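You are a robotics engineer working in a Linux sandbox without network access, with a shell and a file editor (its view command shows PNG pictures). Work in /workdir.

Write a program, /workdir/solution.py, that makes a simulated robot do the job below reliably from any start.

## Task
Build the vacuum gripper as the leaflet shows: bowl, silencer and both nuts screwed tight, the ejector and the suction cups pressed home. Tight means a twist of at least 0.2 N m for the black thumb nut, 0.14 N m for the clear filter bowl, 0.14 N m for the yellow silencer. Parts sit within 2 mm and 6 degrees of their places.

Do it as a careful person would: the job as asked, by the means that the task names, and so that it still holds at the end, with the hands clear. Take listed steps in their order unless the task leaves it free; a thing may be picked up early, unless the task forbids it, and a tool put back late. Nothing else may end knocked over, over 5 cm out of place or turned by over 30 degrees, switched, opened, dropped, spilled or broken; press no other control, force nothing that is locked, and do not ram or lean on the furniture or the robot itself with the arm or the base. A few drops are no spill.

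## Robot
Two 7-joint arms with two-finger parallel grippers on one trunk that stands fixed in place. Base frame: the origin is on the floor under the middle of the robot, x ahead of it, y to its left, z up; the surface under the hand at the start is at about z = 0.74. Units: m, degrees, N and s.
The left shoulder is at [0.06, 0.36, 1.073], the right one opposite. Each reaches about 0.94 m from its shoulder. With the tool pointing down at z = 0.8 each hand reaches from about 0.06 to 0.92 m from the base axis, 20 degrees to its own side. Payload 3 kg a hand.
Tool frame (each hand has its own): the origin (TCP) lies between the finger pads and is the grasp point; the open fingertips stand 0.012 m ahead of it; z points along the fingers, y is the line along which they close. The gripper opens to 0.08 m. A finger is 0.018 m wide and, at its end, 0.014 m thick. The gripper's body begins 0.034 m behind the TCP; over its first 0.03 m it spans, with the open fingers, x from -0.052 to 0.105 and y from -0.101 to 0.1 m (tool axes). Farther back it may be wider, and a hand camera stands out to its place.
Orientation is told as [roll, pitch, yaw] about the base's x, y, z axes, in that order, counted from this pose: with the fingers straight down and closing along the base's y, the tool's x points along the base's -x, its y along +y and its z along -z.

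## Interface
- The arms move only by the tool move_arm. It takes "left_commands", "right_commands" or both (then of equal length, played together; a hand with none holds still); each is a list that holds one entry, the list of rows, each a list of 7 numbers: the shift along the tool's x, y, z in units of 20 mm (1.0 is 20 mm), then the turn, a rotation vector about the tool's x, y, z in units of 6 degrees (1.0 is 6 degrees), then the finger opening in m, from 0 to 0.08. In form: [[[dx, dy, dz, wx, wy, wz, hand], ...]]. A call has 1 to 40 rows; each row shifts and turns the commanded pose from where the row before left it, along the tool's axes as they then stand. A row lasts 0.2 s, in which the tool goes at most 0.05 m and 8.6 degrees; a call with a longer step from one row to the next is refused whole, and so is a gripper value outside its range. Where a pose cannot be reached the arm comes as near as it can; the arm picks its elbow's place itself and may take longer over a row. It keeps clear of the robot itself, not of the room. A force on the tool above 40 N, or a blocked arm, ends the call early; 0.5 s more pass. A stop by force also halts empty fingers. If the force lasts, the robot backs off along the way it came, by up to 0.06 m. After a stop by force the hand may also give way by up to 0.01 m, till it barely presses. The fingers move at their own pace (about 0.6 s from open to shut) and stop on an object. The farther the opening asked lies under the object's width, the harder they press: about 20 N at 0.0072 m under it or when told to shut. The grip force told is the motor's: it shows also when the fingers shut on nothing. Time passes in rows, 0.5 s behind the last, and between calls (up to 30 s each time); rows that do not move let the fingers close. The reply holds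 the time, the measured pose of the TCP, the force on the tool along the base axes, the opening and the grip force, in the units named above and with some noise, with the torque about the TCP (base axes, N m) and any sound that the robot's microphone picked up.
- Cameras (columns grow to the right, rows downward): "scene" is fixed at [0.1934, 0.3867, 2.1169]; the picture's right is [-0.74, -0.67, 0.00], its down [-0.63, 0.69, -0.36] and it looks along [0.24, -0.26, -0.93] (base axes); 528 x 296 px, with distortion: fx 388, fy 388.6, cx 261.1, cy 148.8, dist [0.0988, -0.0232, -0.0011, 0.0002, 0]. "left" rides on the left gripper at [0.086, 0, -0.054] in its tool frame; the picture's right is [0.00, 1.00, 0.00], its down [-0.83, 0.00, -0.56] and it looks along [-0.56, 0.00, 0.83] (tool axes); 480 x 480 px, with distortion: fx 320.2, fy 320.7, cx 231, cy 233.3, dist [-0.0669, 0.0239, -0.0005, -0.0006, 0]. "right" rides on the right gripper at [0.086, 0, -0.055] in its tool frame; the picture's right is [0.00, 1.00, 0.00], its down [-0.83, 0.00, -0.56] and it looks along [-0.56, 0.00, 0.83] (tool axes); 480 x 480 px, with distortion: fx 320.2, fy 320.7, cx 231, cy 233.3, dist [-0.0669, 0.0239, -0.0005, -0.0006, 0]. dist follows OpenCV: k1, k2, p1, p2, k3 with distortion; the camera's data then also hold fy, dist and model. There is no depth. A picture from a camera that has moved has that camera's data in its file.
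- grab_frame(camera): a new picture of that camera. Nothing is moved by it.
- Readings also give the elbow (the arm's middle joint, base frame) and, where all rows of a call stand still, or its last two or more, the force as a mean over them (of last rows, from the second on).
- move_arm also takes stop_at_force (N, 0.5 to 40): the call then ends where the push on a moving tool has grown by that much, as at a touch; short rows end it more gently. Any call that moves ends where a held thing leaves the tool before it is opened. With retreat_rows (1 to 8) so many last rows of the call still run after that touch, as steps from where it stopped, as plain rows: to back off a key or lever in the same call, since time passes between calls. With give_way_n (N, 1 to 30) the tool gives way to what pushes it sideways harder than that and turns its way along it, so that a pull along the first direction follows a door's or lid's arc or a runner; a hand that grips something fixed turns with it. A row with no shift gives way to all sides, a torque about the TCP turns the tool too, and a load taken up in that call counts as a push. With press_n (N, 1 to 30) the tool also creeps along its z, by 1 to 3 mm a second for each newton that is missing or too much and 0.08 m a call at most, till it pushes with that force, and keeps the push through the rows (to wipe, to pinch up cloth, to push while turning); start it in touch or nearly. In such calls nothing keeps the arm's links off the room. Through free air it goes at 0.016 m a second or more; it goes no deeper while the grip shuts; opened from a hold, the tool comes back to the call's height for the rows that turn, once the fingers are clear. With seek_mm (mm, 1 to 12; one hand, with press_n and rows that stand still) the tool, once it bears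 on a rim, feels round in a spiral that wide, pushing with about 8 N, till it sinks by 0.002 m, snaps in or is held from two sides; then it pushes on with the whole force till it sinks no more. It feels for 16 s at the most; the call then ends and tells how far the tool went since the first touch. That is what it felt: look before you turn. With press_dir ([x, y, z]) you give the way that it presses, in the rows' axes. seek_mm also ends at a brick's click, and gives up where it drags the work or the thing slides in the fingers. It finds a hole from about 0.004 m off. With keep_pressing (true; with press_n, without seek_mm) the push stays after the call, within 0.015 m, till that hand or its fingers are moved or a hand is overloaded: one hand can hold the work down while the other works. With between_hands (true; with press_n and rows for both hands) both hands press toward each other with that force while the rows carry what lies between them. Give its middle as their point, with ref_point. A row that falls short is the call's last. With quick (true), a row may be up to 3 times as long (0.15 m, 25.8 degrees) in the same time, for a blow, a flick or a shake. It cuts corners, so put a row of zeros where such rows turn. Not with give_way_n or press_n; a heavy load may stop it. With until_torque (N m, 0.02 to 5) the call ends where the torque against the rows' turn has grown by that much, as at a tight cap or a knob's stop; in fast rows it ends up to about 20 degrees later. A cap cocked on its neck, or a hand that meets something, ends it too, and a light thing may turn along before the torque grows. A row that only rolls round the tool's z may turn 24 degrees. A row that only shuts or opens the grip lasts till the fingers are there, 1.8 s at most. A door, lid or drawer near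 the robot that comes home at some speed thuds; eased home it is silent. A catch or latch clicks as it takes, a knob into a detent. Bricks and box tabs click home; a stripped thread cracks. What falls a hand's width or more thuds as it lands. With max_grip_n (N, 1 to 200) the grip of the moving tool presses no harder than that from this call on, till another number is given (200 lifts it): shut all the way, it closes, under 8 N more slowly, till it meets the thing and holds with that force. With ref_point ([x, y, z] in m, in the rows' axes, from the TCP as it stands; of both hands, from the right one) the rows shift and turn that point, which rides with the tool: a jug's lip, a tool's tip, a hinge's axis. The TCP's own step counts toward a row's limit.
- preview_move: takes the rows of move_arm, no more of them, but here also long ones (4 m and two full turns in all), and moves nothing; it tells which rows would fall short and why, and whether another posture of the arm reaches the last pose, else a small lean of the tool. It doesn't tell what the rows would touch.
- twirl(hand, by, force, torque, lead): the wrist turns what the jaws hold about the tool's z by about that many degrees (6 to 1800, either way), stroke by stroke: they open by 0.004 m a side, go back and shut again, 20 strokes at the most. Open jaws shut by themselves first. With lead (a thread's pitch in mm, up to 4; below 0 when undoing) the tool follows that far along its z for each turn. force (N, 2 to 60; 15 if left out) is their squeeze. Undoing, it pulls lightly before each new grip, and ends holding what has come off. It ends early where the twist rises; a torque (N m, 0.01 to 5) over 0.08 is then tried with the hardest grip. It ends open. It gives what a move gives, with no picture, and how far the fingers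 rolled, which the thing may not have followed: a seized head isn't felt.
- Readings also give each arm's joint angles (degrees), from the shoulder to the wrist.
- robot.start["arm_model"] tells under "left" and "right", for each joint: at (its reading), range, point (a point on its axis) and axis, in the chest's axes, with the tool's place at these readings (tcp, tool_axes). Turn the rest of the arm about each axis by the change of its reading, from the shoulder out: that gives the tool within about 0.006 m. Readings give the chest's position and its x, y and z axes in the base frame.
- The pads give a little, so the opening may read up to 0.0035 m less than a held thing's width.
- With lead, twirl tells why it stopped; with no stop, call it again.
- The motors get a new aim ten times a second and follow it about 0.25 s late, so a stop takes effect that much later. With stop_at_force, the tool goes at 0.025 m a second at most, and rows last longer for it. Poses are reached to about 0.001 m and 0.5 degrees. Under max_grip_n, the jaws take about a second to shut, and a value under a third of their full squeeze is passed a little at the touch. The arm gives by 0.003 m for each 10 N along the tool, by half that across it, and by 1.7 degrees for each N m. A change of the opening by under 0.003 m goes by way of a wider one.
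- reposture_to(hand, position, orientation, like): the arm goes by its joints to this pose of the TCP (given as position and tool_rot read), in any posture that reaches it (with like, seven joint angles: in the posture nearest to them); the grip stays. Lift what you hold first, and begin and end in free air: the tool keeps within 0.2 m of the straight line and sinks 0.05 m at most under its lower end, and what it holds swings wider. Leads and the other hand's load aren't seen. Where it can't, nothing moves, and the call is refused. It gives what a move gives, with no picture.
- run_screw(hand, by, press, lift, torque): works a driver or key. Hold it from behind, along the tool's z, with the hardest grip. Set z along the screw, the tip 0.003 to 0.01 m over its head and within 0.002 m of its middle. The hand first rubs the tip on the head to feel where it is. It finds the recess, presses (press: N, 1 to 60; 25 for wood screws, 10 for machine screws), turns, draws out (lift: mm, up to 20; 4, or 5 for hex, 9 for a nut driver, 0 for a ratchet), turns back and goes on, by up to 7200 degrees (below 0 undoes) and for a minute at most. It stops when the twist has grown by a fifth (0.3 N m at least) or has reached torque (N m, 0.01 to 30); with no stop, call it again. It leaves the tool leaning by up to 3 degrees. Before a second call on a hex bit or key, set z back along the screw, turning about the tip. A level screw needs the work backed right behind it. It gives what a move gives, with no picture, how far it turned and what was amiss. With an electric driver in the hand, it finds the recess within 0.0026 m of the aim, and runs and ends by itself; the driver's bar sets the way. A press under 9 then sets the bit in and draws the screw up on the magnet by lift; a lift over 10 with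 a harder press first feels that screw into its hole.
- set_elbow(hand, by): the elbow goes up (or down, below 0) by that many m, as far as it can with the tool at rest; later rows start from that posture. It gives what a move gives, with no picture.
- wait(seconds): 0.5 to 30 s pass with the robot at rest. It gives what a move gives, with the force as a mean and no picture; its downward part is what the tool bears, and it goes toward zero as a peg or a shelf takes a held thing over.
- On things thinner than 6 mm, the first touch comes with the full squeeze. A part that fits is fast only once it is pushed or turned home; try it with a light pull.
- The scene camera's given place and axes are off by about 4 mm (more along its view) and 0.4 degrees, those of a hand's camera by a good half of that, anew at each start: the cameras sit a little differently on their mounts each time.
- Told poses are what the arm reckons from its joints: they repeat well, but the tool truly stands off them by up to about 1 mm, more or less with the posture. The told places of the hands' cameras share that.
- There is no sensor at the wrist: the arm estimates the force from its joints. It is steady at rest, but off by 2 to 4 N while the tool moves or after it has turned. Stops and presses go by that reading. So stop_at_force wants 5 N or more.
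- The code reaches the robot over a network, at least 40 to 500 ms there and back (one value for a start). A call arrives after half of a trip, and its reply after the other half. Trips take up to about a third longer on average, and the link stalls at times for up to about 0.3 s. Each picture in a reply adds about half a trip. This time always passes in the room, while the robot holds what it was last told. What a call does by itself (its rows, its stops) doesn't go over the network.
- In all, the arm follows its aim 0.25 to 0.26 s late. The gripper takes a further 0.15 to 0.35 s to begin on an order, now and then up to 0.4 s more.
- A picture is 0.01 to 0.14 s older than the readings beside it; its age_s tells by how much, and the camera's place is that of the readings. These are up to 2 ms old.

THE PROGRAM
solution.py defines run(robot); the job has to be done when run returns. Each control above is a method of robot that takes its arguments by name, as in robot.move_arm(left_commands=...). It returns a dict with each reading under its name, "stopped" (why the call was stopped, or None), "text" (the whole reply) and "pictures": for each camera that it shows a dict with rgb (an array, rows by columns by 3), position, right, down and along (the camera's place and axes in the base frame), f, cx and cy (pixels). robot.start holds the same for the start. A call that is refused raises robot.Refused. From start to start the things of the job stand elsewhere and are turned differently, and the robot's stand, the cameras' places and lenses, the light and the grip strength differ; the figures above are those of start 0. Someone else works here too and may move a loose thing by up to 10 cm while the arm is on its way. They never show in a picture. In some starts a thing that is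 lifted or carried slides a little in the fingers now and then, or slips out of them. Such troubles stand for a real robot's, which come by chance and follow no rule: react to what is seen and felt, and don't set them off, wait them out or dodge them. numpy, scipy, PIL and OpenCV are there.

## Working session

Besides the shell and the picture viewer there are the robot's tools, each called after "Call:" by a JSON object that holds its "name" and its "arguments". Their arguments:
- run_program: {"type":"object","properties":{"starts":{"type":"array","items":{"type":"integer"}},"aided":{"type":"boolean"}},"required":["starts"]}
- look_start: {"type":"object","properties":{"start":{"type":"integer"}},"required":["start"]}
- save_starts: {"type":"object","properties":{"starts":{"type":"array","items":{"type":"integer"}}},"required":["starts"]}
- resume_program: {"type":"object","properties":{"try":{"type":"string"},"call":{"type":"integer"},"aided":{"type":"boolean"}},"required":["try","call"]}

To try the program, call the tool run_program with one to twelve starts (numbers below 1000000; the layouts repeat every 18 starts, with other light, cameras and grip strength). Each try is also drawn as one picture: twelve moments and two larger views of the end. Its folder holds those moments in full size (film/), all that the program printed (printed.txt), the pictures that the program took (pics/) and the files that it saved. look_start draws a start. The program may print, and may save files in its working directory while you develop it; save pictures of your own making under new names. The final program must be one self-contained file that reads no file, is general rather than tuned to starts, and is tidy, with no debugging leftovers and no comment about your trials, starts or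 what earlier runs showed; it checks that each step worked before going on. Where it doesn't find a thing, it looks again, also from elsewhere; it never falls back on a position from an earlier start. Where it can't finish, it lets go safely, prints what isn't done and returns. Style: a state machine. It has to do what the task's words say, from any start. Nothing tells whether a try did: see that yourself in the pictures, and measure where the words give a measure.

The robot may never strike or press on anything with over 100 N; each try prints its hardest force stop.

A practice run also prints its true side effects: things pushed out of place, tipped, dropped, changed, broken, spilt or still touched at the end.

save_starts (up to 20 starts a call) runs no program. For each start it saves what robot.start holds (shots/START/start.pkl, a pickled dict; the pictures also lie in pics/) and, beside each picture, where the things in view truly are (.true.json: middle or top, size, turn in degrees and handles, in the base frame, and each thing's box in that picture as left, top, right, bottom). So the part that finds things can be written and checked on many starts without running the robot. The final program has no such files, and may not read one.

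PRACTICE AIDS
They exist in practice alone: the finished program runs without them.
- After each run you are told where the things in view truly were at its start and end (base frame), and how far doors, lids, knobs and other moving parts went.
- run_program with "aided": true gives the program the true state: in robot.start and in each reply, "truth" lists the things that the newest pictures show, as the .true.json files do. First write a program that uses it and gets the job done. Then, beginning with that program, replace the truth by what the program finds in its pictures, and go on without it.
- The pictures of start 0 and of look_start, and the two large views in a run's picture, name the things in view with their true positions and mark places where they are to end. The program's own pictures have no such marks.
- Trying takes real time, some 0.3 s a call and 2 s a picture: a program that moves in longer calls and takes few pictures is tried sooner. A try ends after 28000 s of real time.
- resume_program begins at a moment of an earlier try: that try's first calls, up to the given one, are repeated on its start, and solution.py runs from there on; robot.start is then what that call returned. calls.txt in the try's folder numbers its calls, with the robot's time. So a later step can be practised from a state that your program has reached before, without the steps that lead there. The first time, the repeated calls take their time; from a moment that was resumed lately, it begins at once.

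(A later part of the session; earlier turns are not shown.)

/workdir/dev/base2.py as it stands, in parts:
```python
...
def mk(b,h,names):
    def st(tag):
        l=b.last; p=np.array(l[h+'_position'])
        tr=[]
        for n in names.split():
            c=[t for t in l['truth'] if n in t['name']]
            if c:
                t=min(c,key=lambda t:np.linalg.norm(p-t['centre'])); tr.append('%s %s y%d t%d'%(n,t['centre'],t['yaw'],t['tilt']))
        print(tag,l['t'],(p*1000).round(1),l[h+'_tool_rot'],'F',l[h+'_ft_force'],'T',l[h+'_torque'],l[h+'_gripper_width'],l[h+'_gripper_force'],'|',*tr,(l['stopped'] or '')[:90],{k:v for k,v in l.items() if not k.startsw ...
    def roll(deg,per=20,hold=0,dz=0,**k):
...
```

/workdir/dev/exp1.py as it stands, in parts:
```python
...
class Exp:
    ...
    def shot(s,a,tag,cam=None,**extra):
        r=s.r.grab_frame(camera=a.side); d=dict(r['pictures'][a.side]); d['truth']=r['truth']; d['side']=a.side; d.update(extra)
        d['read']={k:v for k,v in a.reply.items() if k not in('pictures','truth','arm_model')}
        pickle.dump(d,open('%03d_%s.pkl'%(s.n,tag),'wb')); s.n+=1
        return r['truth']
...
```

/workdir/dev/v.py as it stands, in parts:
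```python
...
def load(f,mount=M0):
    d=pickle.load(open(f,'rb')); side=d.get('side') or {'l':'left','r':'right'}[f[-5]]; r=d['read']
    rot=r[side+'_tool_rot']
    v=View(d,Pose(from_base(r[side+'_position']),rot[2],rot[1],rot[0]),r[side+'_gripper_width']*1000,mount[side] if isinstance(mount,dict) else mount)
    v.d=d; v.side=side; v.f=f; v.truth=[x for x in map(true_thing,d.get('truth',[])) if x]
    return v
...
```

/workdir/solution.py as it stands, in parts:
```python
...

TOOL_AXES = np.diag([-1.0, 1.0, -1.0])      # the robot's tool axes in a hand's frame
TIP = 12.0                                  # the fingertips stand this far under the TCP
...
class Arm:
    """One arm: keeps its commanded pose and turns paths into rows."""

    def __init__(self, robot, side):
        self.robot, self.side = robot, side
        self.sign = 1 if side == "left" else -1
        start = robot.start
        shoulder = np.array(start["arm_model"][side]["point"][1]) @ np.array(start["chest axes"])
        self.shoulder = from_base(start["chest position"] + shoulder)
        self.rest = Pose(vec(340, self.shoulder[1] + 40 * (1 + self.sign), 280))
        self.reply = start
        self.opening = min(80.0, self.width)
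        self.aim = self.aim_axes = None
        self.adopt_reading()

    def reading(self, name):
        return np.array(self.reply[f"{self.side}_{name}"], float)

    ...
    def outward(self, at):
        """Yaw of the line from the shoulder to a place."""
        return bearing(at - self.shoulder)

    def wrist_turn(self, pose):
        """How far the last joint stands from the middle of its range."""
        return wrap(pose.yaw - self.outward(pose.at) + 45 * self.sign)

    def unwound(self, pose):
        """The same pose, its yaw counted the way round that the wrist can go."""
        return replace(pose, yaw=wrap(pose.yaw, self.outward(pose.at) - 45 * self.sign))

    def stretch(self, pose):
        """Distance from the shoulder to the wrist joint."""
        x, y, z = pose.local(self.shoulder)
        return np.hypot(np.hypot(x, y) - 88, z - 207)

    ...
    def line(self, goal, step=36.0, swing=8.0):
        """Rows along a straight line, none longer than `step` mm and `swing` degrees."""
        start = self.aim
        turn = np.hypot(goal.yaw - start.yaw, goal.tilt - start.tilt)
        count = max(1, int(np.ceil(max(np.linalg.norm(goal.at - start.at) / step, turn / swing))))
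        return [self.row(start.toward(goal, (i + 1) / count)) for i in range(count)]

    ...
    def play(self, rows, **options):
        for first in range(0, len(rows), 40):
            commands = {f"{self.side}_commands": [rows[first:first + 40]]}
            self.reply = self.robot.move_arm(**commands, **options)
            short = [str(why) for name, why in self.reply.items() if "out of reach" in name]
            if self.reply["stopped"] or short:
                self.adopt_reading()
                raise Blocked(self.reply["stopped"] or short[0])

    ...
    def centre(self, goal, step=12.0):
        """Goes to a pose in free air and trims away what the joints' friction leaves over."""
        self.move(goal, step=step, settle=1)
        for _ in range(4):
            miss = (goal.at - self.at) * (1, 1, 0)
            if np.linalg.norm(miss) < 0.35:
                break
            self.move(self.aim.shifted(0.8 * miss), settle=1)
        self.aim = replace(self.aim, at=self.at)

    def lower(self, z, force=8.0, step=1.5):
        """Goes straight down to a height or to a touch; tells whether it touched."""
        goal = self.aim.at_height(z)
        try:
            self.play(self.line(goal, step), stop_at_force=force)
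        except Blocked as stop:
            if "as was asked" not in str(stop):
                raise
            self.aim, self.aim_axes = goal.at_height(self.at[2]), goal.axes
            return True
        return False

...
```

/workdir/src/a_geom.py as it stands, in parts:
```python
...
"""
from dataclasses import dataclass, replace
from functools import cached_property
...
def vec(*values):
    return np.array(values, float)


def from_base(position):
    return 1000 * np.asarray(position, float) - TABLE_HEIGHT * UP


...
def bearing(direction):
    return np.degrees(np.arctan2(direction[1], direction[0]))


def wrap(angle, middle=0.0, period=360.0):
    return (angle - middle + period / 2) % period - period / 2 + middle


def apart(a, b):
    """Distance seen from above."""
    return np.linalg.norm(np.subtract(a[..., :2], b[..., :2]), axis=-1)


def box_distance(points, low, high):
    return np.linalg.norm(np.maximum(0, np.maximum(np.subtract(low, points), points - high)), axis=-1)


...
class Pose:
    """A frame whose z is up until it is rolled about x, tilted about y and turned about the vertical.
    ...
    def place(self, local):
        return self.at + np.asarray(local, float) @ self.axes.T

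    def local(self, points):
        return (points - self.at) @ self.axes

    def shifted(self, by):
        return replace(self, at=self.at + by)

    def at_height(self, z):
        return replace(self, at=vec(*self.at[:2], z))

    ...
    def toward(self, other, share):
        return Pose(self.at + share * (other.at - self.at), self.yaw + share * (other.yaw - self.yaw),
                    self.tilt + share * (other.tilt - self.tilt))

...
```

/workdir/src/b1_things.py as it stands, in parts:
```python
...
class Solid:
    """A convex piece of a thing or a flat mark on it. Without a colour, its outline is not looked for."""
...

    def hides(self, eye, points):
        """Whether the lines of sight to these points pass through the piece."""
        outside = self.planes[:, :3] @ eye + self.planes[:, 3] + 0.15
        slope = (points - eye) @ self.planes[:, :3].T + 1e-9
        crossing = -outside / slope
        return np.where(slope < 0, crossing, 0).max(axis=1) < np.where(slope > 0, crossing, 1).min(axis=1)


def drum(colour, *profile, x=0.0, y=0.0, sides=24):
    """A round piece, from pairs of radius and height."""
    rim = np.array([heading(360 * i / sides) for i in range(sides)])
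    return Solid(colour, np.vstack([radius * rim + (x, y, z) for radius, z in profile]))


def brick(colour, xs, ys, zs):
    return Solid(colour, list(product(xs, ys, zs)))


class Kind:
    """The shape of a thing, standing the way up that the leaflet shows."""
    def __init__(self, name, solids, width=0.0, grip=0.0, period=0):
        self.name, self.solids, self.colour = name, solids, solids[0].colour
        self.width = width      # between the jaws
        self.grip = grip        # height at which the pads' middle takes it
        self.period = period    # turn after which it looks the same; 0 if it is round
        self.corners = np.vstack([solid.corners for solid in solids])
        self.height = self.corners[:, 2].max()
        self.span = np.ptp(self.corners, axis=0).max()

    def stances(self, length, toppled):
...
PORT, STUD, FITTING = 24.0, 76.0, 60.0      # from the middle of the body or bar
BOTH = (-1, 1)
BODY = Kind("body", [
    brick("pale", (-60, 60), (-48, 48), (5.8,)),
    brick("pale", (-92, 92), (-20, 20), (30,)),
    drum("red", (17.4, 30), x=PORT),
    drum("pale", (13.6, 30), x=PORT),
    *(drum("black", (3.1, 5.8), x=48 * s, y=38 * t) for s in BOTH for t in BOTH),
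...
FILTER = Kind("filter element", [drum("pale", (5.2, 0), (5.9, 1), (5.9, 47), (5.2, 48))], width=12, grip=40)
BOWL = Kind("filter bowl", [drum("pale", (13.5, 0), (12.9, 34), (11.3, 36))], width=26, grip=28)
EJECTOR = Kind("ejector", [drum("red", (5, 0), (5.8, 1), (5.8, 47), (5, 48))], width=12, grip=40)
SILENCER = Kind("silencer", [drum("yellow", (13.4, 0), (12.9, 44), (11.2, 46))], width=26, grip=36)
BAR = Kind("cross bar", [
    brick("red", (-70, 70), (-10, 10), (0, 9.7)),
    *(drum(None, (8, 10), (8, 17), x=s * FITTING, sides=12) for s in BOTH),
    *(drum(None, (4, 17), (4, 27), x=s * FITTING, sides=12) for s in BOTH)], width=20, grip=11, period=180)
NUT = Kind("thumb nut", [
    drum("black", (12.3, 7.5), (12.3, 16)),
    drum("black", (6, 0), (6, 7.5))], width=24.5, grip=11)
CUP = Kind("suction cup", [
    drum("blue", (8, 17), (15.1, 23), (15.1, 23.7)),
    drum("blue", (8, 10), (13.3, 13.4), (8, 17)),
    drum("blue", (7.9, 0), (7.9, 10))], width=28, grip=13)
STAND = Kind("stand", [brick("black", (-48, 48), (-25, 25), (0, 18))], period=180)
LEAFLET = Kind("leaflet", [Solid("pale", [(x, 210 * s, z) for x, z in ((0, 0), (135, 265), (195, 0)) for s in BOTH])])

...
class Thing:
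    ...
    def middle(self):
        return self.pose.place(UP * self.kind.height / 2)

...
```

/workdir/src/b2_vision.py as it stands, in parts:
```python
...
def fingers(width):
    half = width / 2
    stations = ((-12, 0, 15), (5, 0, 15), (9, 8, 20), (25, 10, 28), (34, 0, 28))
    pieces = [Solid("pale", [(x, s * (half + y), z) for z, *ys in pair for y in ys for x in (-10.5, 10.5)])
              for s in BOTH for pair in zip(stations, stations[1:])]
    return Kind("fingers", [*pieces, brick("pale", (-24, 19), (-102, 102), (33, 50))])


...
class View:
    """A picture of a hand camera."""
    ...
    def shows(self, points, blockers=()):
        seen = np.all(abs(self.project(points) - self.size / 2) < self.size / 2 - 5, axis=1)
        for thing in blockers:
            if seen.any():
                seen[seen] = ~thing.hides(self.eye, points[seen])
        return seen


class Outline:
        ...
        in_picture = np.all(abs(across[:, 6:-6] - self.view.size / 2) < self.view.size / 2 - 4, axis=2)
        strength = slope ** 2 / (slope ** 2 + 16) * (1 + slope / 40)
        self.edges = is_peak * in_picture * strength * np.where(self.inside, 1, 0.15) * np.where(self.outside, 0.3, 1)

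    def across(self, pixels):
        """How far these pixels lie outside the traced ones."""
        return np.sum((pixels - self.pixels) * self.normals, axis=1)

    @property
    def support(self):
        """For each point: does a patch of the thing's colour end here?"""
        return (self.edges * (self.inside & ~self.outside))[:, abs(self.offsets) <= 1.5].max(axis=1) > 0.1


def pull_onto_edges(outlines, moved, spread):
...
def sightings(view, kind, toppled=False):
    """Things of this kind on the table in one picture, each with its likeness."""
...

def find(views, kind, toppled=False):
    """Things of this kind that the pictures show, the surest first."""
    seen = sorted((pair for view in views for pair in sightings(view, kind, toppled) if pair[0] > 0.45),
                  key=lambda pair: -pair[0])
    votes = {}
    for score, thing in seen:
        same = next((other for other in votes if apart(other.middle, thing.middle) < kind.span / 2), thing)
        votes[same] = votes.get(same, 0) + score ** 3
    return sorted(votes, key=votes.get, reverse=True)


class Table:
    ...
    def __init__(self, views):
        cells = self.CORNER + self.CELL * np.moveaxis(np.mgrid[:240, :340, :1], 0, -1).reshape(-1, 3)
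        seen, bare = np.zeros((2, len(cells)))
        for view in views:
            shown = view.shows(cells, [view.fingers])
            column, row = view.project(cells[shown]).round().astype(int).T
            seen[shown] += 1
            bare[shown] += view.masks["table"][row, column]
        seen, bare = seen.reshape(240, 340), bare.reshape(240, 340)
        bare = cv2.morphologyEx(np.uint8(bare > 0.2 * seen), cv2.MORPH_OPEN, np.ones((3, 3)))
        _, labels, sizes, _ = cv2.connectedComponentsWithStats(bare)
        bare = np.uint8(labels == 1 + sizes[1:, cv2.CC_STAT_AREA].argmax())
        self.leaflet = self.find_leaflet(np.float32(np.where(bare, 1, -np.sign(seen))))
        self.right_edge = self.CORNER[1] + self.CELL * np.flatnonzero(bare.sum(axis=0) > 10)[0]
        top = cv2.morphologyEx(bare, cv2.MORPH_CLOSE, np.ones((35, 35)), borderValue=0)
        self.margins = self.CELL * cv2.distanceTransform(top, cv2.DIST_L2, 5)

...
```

```bash
cd /workdir; cp -r src dev/src_old1
python - <<'E'
import re
p='src/b1_things.py'; s=open(p).read()
s=s.replace('''        return np.where(slope < 0, crossing, 0).max(axis=1) < np.where(slope > 0, crossing, 1).min(axis=1)

''','''        return np.where(slope < 0, crossing, 0).max(axis=1) < np.where(slope > 0, crossing, 1).min(axis=1)

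    @cached_property
    def surface(self):
        """Points all over it, a few mm apart."""
        points = [self.corners]
        for triangle in () if self.flat else self.corners[ConvexHull(self.corners).simplices]:
            count = int(np.ptp(triangle, axis=0).max() / 7) + 1
            i, j = np.triu_indices(count + 1)
            points.append(np.c_[i, j - i, count - j] @ triangle / count)
        points = np.vstack(points)
        return points[np.unique(points // 4, axis=0, return_index=True)[1]]

''')
s=s.replace('''        self.span = np.ptp(self.corners, axis=0).max()
''','''        self.top = solids[0].corners[:, 2].max()
        self.span = np.ptp(self.corners, axis=0).max()
''')
s=s.replace('''    def hides(self, eye, points):
        eye, points = self.pose.local(eye)''','''    @property
    def surface(self):
        return self.pose.place(np.vstack([solid.surface for solid in self.kind.solids]))

    def hides(self, eye, points):
        eye, points = self.pose.local(eye)''')
s=s.replace('''LEAFLET = Kind(''','''WALL = Kind("wall", [brick(None, (200, 1000), (-1, 0), (0, 400))])
LEAFLET = Kind(''')
s+='''
@dataclass(frozen=True)
class Step:
    """A step of the leaflet: a part, its place on the body and the heights of its foot on the way in."""
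    kind: Kind
    x: float
    y: float
    entry: float        # it first meets the work
    rest: float         # it has slid on as far as it goes without force
    seat: float         # it is home
    pitch: float = 0.0  # of its thread, if it has one
    swing: float = 0.0  # how far either way the fingers can turn it between its neighbours

    def on(self, work):
        """The part as it sits on the work when it is home."""
        return Thing(self.kind, Pose(work.place((self.x, self.y, self.seat)), work.yaw + 90))


STEPS = (Step(FILTER, -PORT, 0, 38, 12, 12),
         Step(BOWL, -PORT, 0, 60, 35, 30, pitch=1.6, swing=47),
         Step(EJECTOR, PORT, 0, 38, 17, 12),
         Step(SILENCER, PORT, 0, 60, 35, 30, pitch=1.6, swing=47),
         *(Step(BAR, s * STUD, 0, 53, 30, 30) for s in BOTH),
         *(Step(NUT, s * STUD, 0, 53, 46, 40, pitch=1.0, swing=59) for s in BOTH),
         *(Step(CUP, s * STUD, t * FITTING, 57, 55, 47) for s in BOTH for t in BOTH))


def assembly(steps):
    """The body with the parts of these steps on it. Pale parts hardly stand out against it."""
    parts = [step.on(Pose(vec(0, 0, 0))) for step in steps]
    added = [Solid(None if solid.colour == "pale" else solid.colour, part.pose.place(solid.corners))
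             for part in parts for solid in part.kind.solids]
    return Kind(BODY.name, BODY.solids + added, BODY.width, BODY.grip, BODY.period)

'''
open(p,'w').write(s)

p='src/b2_vision.py'; s=open(p).read()
s=s.replace('''def find(views, kind, toppled=False):
    """Things of this kind that the pictures show, the surest first."""
    seen = sorted((pair for view in views for pair in sightings(view, kind, toppled) if pair[0] > 0.45),
                  key=lambda pair: -pair[0])
    votes = {}
    for score, thing in seen:''','''def find(views, kind, known=(), toppled=False):
    """Things of this kind that the pictures show beside the known things, the surest first."""
    seen = [(score, thing) for view in views for score, thing in sightings(view, kind, toppled)
            if score > 0.45 and view.shows(thing.middle[None], known)[0]]
    votes = {}
    for score, thing in sorted(seen, key=lambda pair: -pair[0]):''')
s=s.replace('''        self.right_edge = self.CORNER[1] + self.CELL * np.flatnonzero(bare.sum(axis=0) > 10)[0]
''','''        right_edge = self.CORNER[1] + self.CELL * np.flatnonzero(bare.sum(axis=0) > 10)[0]
        self.wall = Thing(WALL, Pose(vec(0, right_edge, 0)))
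''')
open(p,'w').write(s)
E
cat > src/c_arm.py <<'E'

# ---------------------------------------------------------------- arms

TOOL_AXES = np.diag([-1.0, 1.0, -1.0])      # the robot's tool axes in a hand's frame
TIP = 12.0                                  # the fingertips stand this far under the TCP
PAD = 4.0                                   # the middle of the pads does
WRIST = 207.0                               # the wrist joint stands this far over it
HAND_BOXES = (((-19, -102, 33), (19, 102, 147)),    # palm
              ((27, -17, 43), (52, 17, 82)),        # box on its back
              ((-106, -17, 46), (-28, 17, 98)),     # camera
              ((-44, -44, 92), (44, 44, 295)))      # wrist
ARM_SPAN = 700.0                            # shoulder to wrist, with the elbow still a little bent
SQUEEZE = 30                                # N


class Setback(Exception):
    """Something did not go as planned."""


class Stopped(Setback):
    """A move ended early, at a force or because a thing left the fingers."""


def room_for_hand(hand, opening, points):
    """How near these points come to a hand."""
    half, boxes = opening / 2, list(HAND_BOXES)
    for inner, outer, low, high in ((0, 15, -TIP, 6), (4, 21, 6, 16), (10, 27, 16, 33)):
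        boxes.append(((-10, half + inner, low), (10, half + outer, high)))
        boxes.append(((-10, -half - outer, low), (10, -half - inner, high)))
    points = hand.local(points[apart(points, hand.at) < 320])
    to_table = min(hand.place(list(product(*zip(*box))))[:, 2].min() for box in HAND_BOXES)
    return min(box_distance(points, *box).min(initial=to_table) for box in boxes)


class Arm:
    """One arm: keeps its commanded pose and turns paths into rows."""

    def __init__(self, robot, side):
        self.robot, self.side = robot, side
        self.sign = 1 if side == "left" else -1
        self.reply = start = robot.start
        shoulder = np.array(start["arm_model"][side]["point"][1]) @ np.array(start["chest axes"])
        self.shoulder = from_base(start["chest position"] + shoulder)
        self.rest = Pose(vec(340, self.shoulder[1] + 40 * (1 + self.sign), 280))
        self.mount = vec(*self.pose.local(from_base(start["pictures"][side]["position"])), 0, 0, 0)
        self.opening = min(80.0, self.width)
        self.aim = self.pose

    def reading(self, name):
        return np.array(self.reply[f"{self.side}_{name}"], float)

    @property
    def at(self):
        return from_base(self.reading("position"))

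    @property
    def pose(self):
        roll, tilt, yaw = self.reading("tool_rot")
        return self.unwound(Pose(self.at, yaw, tilt, roll))

    @property
    def width(self):
        return 1000 * float(self.reading("gripper_width"))

    @property
    def push(self):
        return self.reading("ft_force")[2]

    def heard(self, *sounds):
        return any(sound in str(self.reply.get("heard", "")) for sound in sounds)

    def look(self):
        picture = self.robot.grab_frame(camera=self.side)["pictures"][self.side]
        return View(picture, self.pose, self.width, self.mount)

    def outward(self, at):
        """Yaw of the line from the shoulder to a place."""
        return bearing(at - self.shoulder)

    def wrist_turn(self, pose):
        """How far the last joint stands from the middle of its range."""
        return wrap(pose.yaw - self.outward(pose.at) + 45 * self.sign)

    def unwound(self, pose):
        """The same pose, its yaw counted the way round that the wrist can go."""
        return replace(pose, yaw=wrap(pose.yaw, self.outward(pose.at) - 45 * self.sign))

    def stretch(self, pose):
        """Distance from the shoulder to the wrist joint."""
        x, y, z = pose.local(self.shoulder)
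        return np.hypot(np.hypot(x, y) - 88, z - WRIST)

    def reaches(self, pose, spare=0.0):
        return 250 <= self.stretch(pose) <= ARM_SPAN - spare and abs(self.wrist_turn(pose)) <= 145

    def row(self, pose):
        """The row that takes the commanded pose to `pose`, in the robot's steps of 0.1 mm and 0.1 degrees."""
        pose = Pose(pose.at.round(1), *np.round((pose.yaw, pose.tilt, pose.roll), 1))
        before, after = self.aim.axes @ TOOL_AXES, pose.axes @ TOOL_AXES
        shift = (pose.at - self.aim.at) @ before / 20
        spin = Rotation.from_matrix(before.T @ after).as_rotvec(degrees=True) / 6
        self.aim = pose
        return [round(float(value), 6) for value in (*shift, *spin, self.opening / 1000)]

    def line(self, goal, step=36.0, swing=8.0):
        """Rows along a straight line, none longer than `step` mm and `swing` degrees."""
        start = self.aim
        turn = np.hypot(goal.yaw - start.yaw, goal.tilt - start.tilt)
        count = int(np.ceil(max(np.linalg.norm(goal.at - start.at) / step, turn / swing)))
        return [self.row(start.toward(goal, (i + 1) / count)) for i in range(count)]

    def still(self, count=1):
        return [self.row(self.aim) for _ in range(count)]

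    def jaws(self, opening):
        self.opening = opening
        return self.still()

    def play(self, rows, **options):
        for first in range(0, len(rows), 40):
            commands = {f"{self.side}_commands": [rows[first:first + 40]]}
            try:
                self.reply = self.robot.move_arm(**commands, **options)
            except self.robot.Refused as refusal:
                self.aim = self.pose
                raise Setback(refusal) from refusal
            short = [str(why) for name, why in self.reply.items() if "out of reach" in name]
            if self.reply["stopped"] or short:
                self.aim = self.pose
                raise Stopped(self.reply["stopped"] or short[0])

    def play_until(self, rows, **options):
        """Plays rows that are to end early at a force or a torque; tells whether they did."""
        try:
            self.play(rows, **options)
        except Stopped as stop:
            if "as was asked" not in str(stop):
                raise
            return True
        return False

    def move(self, *goals, step=36.0, settle=0):
        rows = [row for goal in goals for row in self.line(self.unwound(goal), step)]
        self.play(rows + self.still(settle))

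    def centre(self, goal, step=12.0):
        """Goes to a pose in free air and trims away what the joints' friction leaves over."""
        self.move(goal, step=step, settle=1)
        for _ in range(4):
            miss = goal.at - self.at
            if np.linalg.norm(miss * (1, 1, 0.4)) < 0.4:
                break
            self.move(self.aim.shifted(0.8 * miss), settle=1)
        self.aim = replace(self.aim, at=self.at)

    def lower(self, z, step=1.5):
        """Goes straight down to a height or to a touch; tells whether it touched."""
        goal = self.aim.at_height(z)
        return self.play_until(self.line(goal, step), stop_at_force=8)

    def open(self, opening):
        self.play(self.jaws(min(opening, 80.0)), max_grip_n=200)

    def shut(self, squeeze=SQUEEZE):
        self.play(self.jaws(0), max_grip_n=squeeze)

    def raise_elbow(self):
        """Undoes the elbow's drift toward either side."""
        with suppress(self.robot.Refused):
            self.reply = self.robot.set_elbow(hand=self.side, by=0.3)
            self.aim = self.pose

E
sed -i 's/^from dataclasses import/from contextlib import suppress\nfrom dataclasses import/' src/a_geom.py
grep -rhoE "(torque|twist)[^.]{0,120}asked[^.]{0,60}" runs/*/printed.txt | sort | uniq -c | head; grep -rh -i "torque" runs/01[0-2]*/printed.txt runs/009*/printed.txt| cut -c1-250 | head -8; grep -rh "out of reach" runs/*/printed.txt | cut -c1-300 | head -3; head -5 runs/018_start41/calls.txt | cut -c1-200
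```

```text
left_torque: [0.43, -0.1, 0.08]
right_torque: [-0.43, 0.09, -0.06]
1 2.0 s move_arm
2 2.0 s grab_frame
3 3.5 s move_arm
4 3.6 s grab_frame
5 5.8 s move_arm
```

```bash
cd /workdir; grep -rh -i -E "asked|twist|stopp|BLOCK|TROUBLE" runs/*/printed.txt | sed -E 's/[-0-9.]+/N/g' | cut -c1-260 | sort | uniq -c | sort -rn | head -20; grep -l until_torque runs/*/solution.py; grep -rh "reach" runs/*/printed.txt | cut -c1-300 | head -5
```

```text
      5 STOP stopped in row N (right hand): the force on the tool passed its limit at N N (the readings are from after the stop); the commanded pose is now the measured one
      5 STOP stopped in row N (left hand): the force on the tool changed by as much as was asked; the commanded pose now lies on the row's line, as far along as the tool got
      5 BLOCKED stopped in row N (right hand): the force on the tool passed its limit at N N (the readings are from after the stop); the commanded pose is now the measured one
      4 push N [ N N  N] [N, N, N] F [N, N, N] T [N, N, N] N N | silencer [N, N, N] yN tN stopped in row N (right hand): the force on the tool passed its limit at N N (the reading {'stops so far': 'N, the hardest at N N'}
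      2 in t N p [N, N, N] r [N, N, N] F [N, N, N] T [N, N, N] w N g N stop stopped in row N (left hand): the force on the tool changed by as much as was asked; the commanded pose now lies on the row's line, as far along as the tool got
      2 in N [N N N] [N, N, N] F [N, N, N] T [N, N, N] N N | body [N, N, N] yN tN bar [N, N, N] yN tN nut [N, N, N] yN tN stopped in row N (left hand): the force on the tool changed by as much as was asked; the  
      2    extra {"left joints allow a turn about the tool's z of": [N, N], 'stopped in row N (left hand)': "the force on the tool changed by as much as was asked; the commanded pose now lies on the row's line, as far along as the tool got"}
      1 {'stopped': None, 'text': 'left hand would fall short: row N, N, N, N, N, N, N, N, N (row N: the arm would meet the other arm; short by N m and N degrees; no clear posture reaches the last pose from here)', 'left hand would fall short': 'row N, N, N, N, N, N, 
      1 {'stopped': None, 'text': 'left hand would fall short: row N (row N: the arm would meet the other arm; short by N m and N degrees; no clear posture reaches the last pose from here)', 'left hand would fall short': 'row N (row N: the arm would meet the other arm
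      1 taken dict_keys(['stopped', 'text', 'taken', 'truth', 'pictures'])
      1 push N [N N N] [N, N, N] F [N, N, N] T [N, N, N] N N | silencer [N, N, N] yN tN stopped in row N (right hand): the force on the tool passed its limit at N N (the reading {'stops so far': 'N, the hardest at N N'}
      1 in N [N N N] [N, N, N] F [N, N, N] T [N, N, N] N N | body [N, N, N] yN tN bar [N, N, N] yN tN nut [N, N, N] yN tN stopped in row N (left hand): the force on the tool changed by as much as was asked; the c 
      1 dict_keys(['stopped', 'text', 't', 'left_position', 'left_tool_rot', 'left_ft_force', 'left_torque', 'left_gripper_width', 'left_gripper_force', 'left_joint angles', 'left_elbow', 'right_position', 'right_tool_rot', 'right_ft_force', 'right_torque', 'right_gri
      1 STOP stopped in row N (right hand): the force on the tool passed its limit at N N (the readings are from after the stop) (hand on the other arm); the commanded pose is now the measured one
      1 BLOCKED stopped in row N (left hand): the arm was blocked (arm near the other arm); the commanded pose is now the measured one
runs/006_start7/solution.py
{'stopped': None, 'text': 'left hand would fall short: row 1 (row 1: the arm would meet the other arm; short by 0.46 m and 0.0 degrees; no clear posture reaches the last pose from here)', 'left hand would fall short': 'row 1 (row 1: the arm would meet the other arm; short by 0.46 m and 0.0 degrees; 
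{'stopped': None, 'text': 'left hand would fall short: row 8, 9, 10, 11, 12, 13, 14, 15, 16 (row 8: the arm would meet the other arm; short by 0.012 m and 0.0 degrees; no clear posture reaches the last pose from here)', 'left hand would fall short': 'row 8, 9, 10, 11, 12, 13, 14, 15, 16 (row 8: the 
```

```bash
cd /workdir; cut -c1-330 runs/006_start7/printed.txt | head -24; grep -n "out of reach" -r dev/*.py | head -3; grep -rl "out of reach" runs/*/ | head
```

```text
      TRUE silver gripper body [0.635, 0.189, 0.766] -98.0 0 [0.74, 0.793] {}
      TRUE clear filter bowl [0.638, 0.212, 0.793] -32.0 0 [0.775, 0.811] {}
roll 160 {'press_n': 4, 'until_torque': 0.25} 44.3 [0.6375, 0.2118, 0.8054] [-0.1, 0.2, -168.1] F [-6.2, -0.2, 5.2] T [-0.23, -0.33, -0.03] 0.026 17.3 | body [0.634, 0.188, 0.766] -99.0 bowl 0.774 168.0  {}
open 45.7 [0.6375, 0.2118, 0.8054] [-0.1, 0.2, -167.9] F [-5.6, 0.1, 2.8] T [-0.01, -0.29, -0.08] 0.036 0.0 | body [0.634, 0.188, 0.766] -99.0 bowl 0.774 168.0  {}
roll -160 {} 48.0 [0.6378, 0.2124, 0.8055] [-0.3, -0.2, -7.4] F [0.5, -0.2, 0.2] T [0.08, 0.01, -0.22] 0.036 0.0 | body [0.634, 0.188, 0.766] -99.0 bowl 0.774 168.0  {}
shut 50.4 [0.6376, 0.212, 0.8055] [0.1, 0.0, -7.8] F [1.1, 1.6, -0.7] T [-0.18, 0.05, -0.17] 0.0259 17.8 | body [0.634, 0.189, 0.766] -99.0 bowl 0.774 168.0  {}
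roll 160 {'press_n': 4, 'until_torque': 0.25} 53.1 [0.6377, 0.2114, 0.805] [0.2, 0.1, -168.1] F [-7.2, -1.2, 4.1] T [-0.07, -0.25, -0.2] 0.0259 17.6 | body [0.634, 0.188, 0.766] -99.0 bowl 0.773 7.0  {}
open 55.2 [0.6377, 0.2117, 0.8049] [0.1, 0.2, -167.8] F [-5.4, 1.0, 2.2] T [-0.12, -0.24, -0.19] 0.0359 0.1 | body [0.634, 0.189, 0.766] -99.0 bowl 0.773 7.0  {}
roll -160 {} 57.5 [0.6381, 0.2127, 0.8049] [0.2, -0.2, -7.5] F [0.8, 1.2, -0.9] T [-0.18, 0.07, -0.2] 0.0359 0.1 | body [0.634, 0.189, 0.766] -99.0 bowl 0.773 7.0  {}
shut 59.6 [0.638, 0.2124, 0.8047] [0.0, -0.1, -7.9] F [-0.8, 2.1, 0.9] T [-0.23, -0.01, -0.18] 0.0258 17.1 | body [0.634, 0.189, 0.766] -99.0 bowl 0.773 7.0  {}
roll 160 {'press_n': 4, 'until_torque': 0.25} 62.4 [0.6374, 0.2119, 0.8042] [0.1, 0.1, -167.8] F [-6.6, -1.8, 4.5] T [0.03, -0.33, -0.17] 0.0258 17.5 | body [0.634, 0.189, 0.766] -99.0 bowl 0.773 -153.0  {}
open 63.8 [0.6378, 0.2117, 0.8042] [0.1, 0.1, -167.9] F [-5.1, -1.1, 3.4] T [-0.03, -0.26, -0.25] 0.0358 0.0 | body [0.634, 0.189, 0.766] -99.0 bowl 0.773 -153.0  {}
roll -160 {} 66.3 [0.6381, 0.2113, 0.8049] [0.3, 0.0, -7.6] F [0.0, -0.2, 1.4] T [0.1, 0.0, -0.15] 0.0358 0.1 | body [0.634, 0.189, 0.766] -99.0 bowl 0.773 -153.0  {}
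shut 68.8 [0.6381, 0.2118, 0.8045] [0.3, 0.1, -7.8] F [-1.1, 1.4, 0.8] T [-0.16, -0.07, -0.18] 0.0257 17.9 | body [0.634, 0.188, 0.766] -99.0 bowl 0.773 -153.0  {}
roll 160 {'press_n': 4, 'until_torque': 0.25} 71.5 [0.6375, 0.2118, 0.8035] [0.0, 0.0, -168.1] F [-7.2, 0.6, 3.6] T [-0.05, -0.38, -0.23] 0.0257 17.8 | body [0.634, 0.189, 0.766] -99.0 bowl 0.772 47.0  {}
open 72.8 [0.6375, 0.2118, 0.8035] [-0.1, 0.0, -167.9] F [-5.1, -1.3, 2.9] T [0.16, -0.18, -0.18] 0.0356 0.1 | body [0.634, 0.189, 0.766] -99.0 bowl 0.772 47.0  {}
roll -160 {} 75.3 [0.6379, 0.2122, 0.8036] [0.2, 0.0, -7.8] F [1.4, -0.3, -0.3] T [-0.05, 0.07, -0.12] 0.0356 0.0 | body [0.634, 0.189, 0.766] -99.0 bowl 0.772 47.0  {}
shut 77.2 [0.6377, 0.2121, 0.8034] [0.2, 0.0, -8.0] F [0.9, -0.4, 0.5] T [-0.03, 0.08, -0.14] 0.0257 17.3 | body [0.634, 0.189, 0.766] -99.0 bowl 0.772 47.0  {}
roll 160 {'press_n': 4, 'until_torque': 0.25} 80.0 [0.6379, 0.2121, 0.803] [0.0, 0.1, -167.9] F [-5.6, 0.0, 3.0] T [0.01, -0.24, -0.18] 0.0257 17.5 | body [0.634, 0.189, 0.766] -99.0 bowl 0.771 -113.0  {}
open 81.7 [0.6379, 0.2122, 0.803] [0.0, 0.1, -167.9] F [-6.4, -1.4, 3.5] T [0.19, -0.28, -0.18] 0.0358 0.1 | body [0.634, 0.189, 0.766] -99.0 bowl 0.771 -113.0  {}
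roll -160 {} 84.2 [0.6382, 0.212, 0.8028] [0.0, -0.1, -7.8] F [0.1, 0.7, 2.5] T [-0.05, 0.03, -0.16] 0.0358 0.0 | body [0.634, 0.189, 0.766] -99.0 bowl 0.771 -113.0  {}
shut 86.4 [0.638, 0.2121, 0.8026] [0.0, -0.1, -8.1] F [-0.2, 0.7, 1.2] T [-0.03, -0.02, -0.15] 0.0257 17.2 | body [0.634, 0.189, 0.766] -99.0 bowl 0.771 -113.0  {}
roll 160 {'press_n': 4, 'until_torque': 0.25} 89.1 [0.6379, 0.2113, 0.8018] [-0.1, 0.2, -168.2] F [-5.3, -0.3, 6.0] T [-0.06, -0.06, -0.23] 0.0257 17.1 | body [0.634, 0.188, 0.766] -100.0 bowl 0.771 87.0  {}
open 90.8 [0.6379, 0.2115, 0.8009] [0.0, 0.1, -167.9] F [-4.4, 0.4, 3.3] T [-0.17, -0.12, -0.18] 0.0358 0.0 | body [0.634, 0.188, 0.766] -100.0 bowl 0.771 88.0  {}
dev/old_c_arm.py:126:            short = [str(why) for name, why in self.reply.items() if "out of reach" in name]
runs/017_start36/032_turner.pkl
runs/018_start37/solution.py
runs/018_start41/solution.py
runs/018_start48/solution.py
runs/018_start50/solution.py
runs/019_start0/solution.py
```

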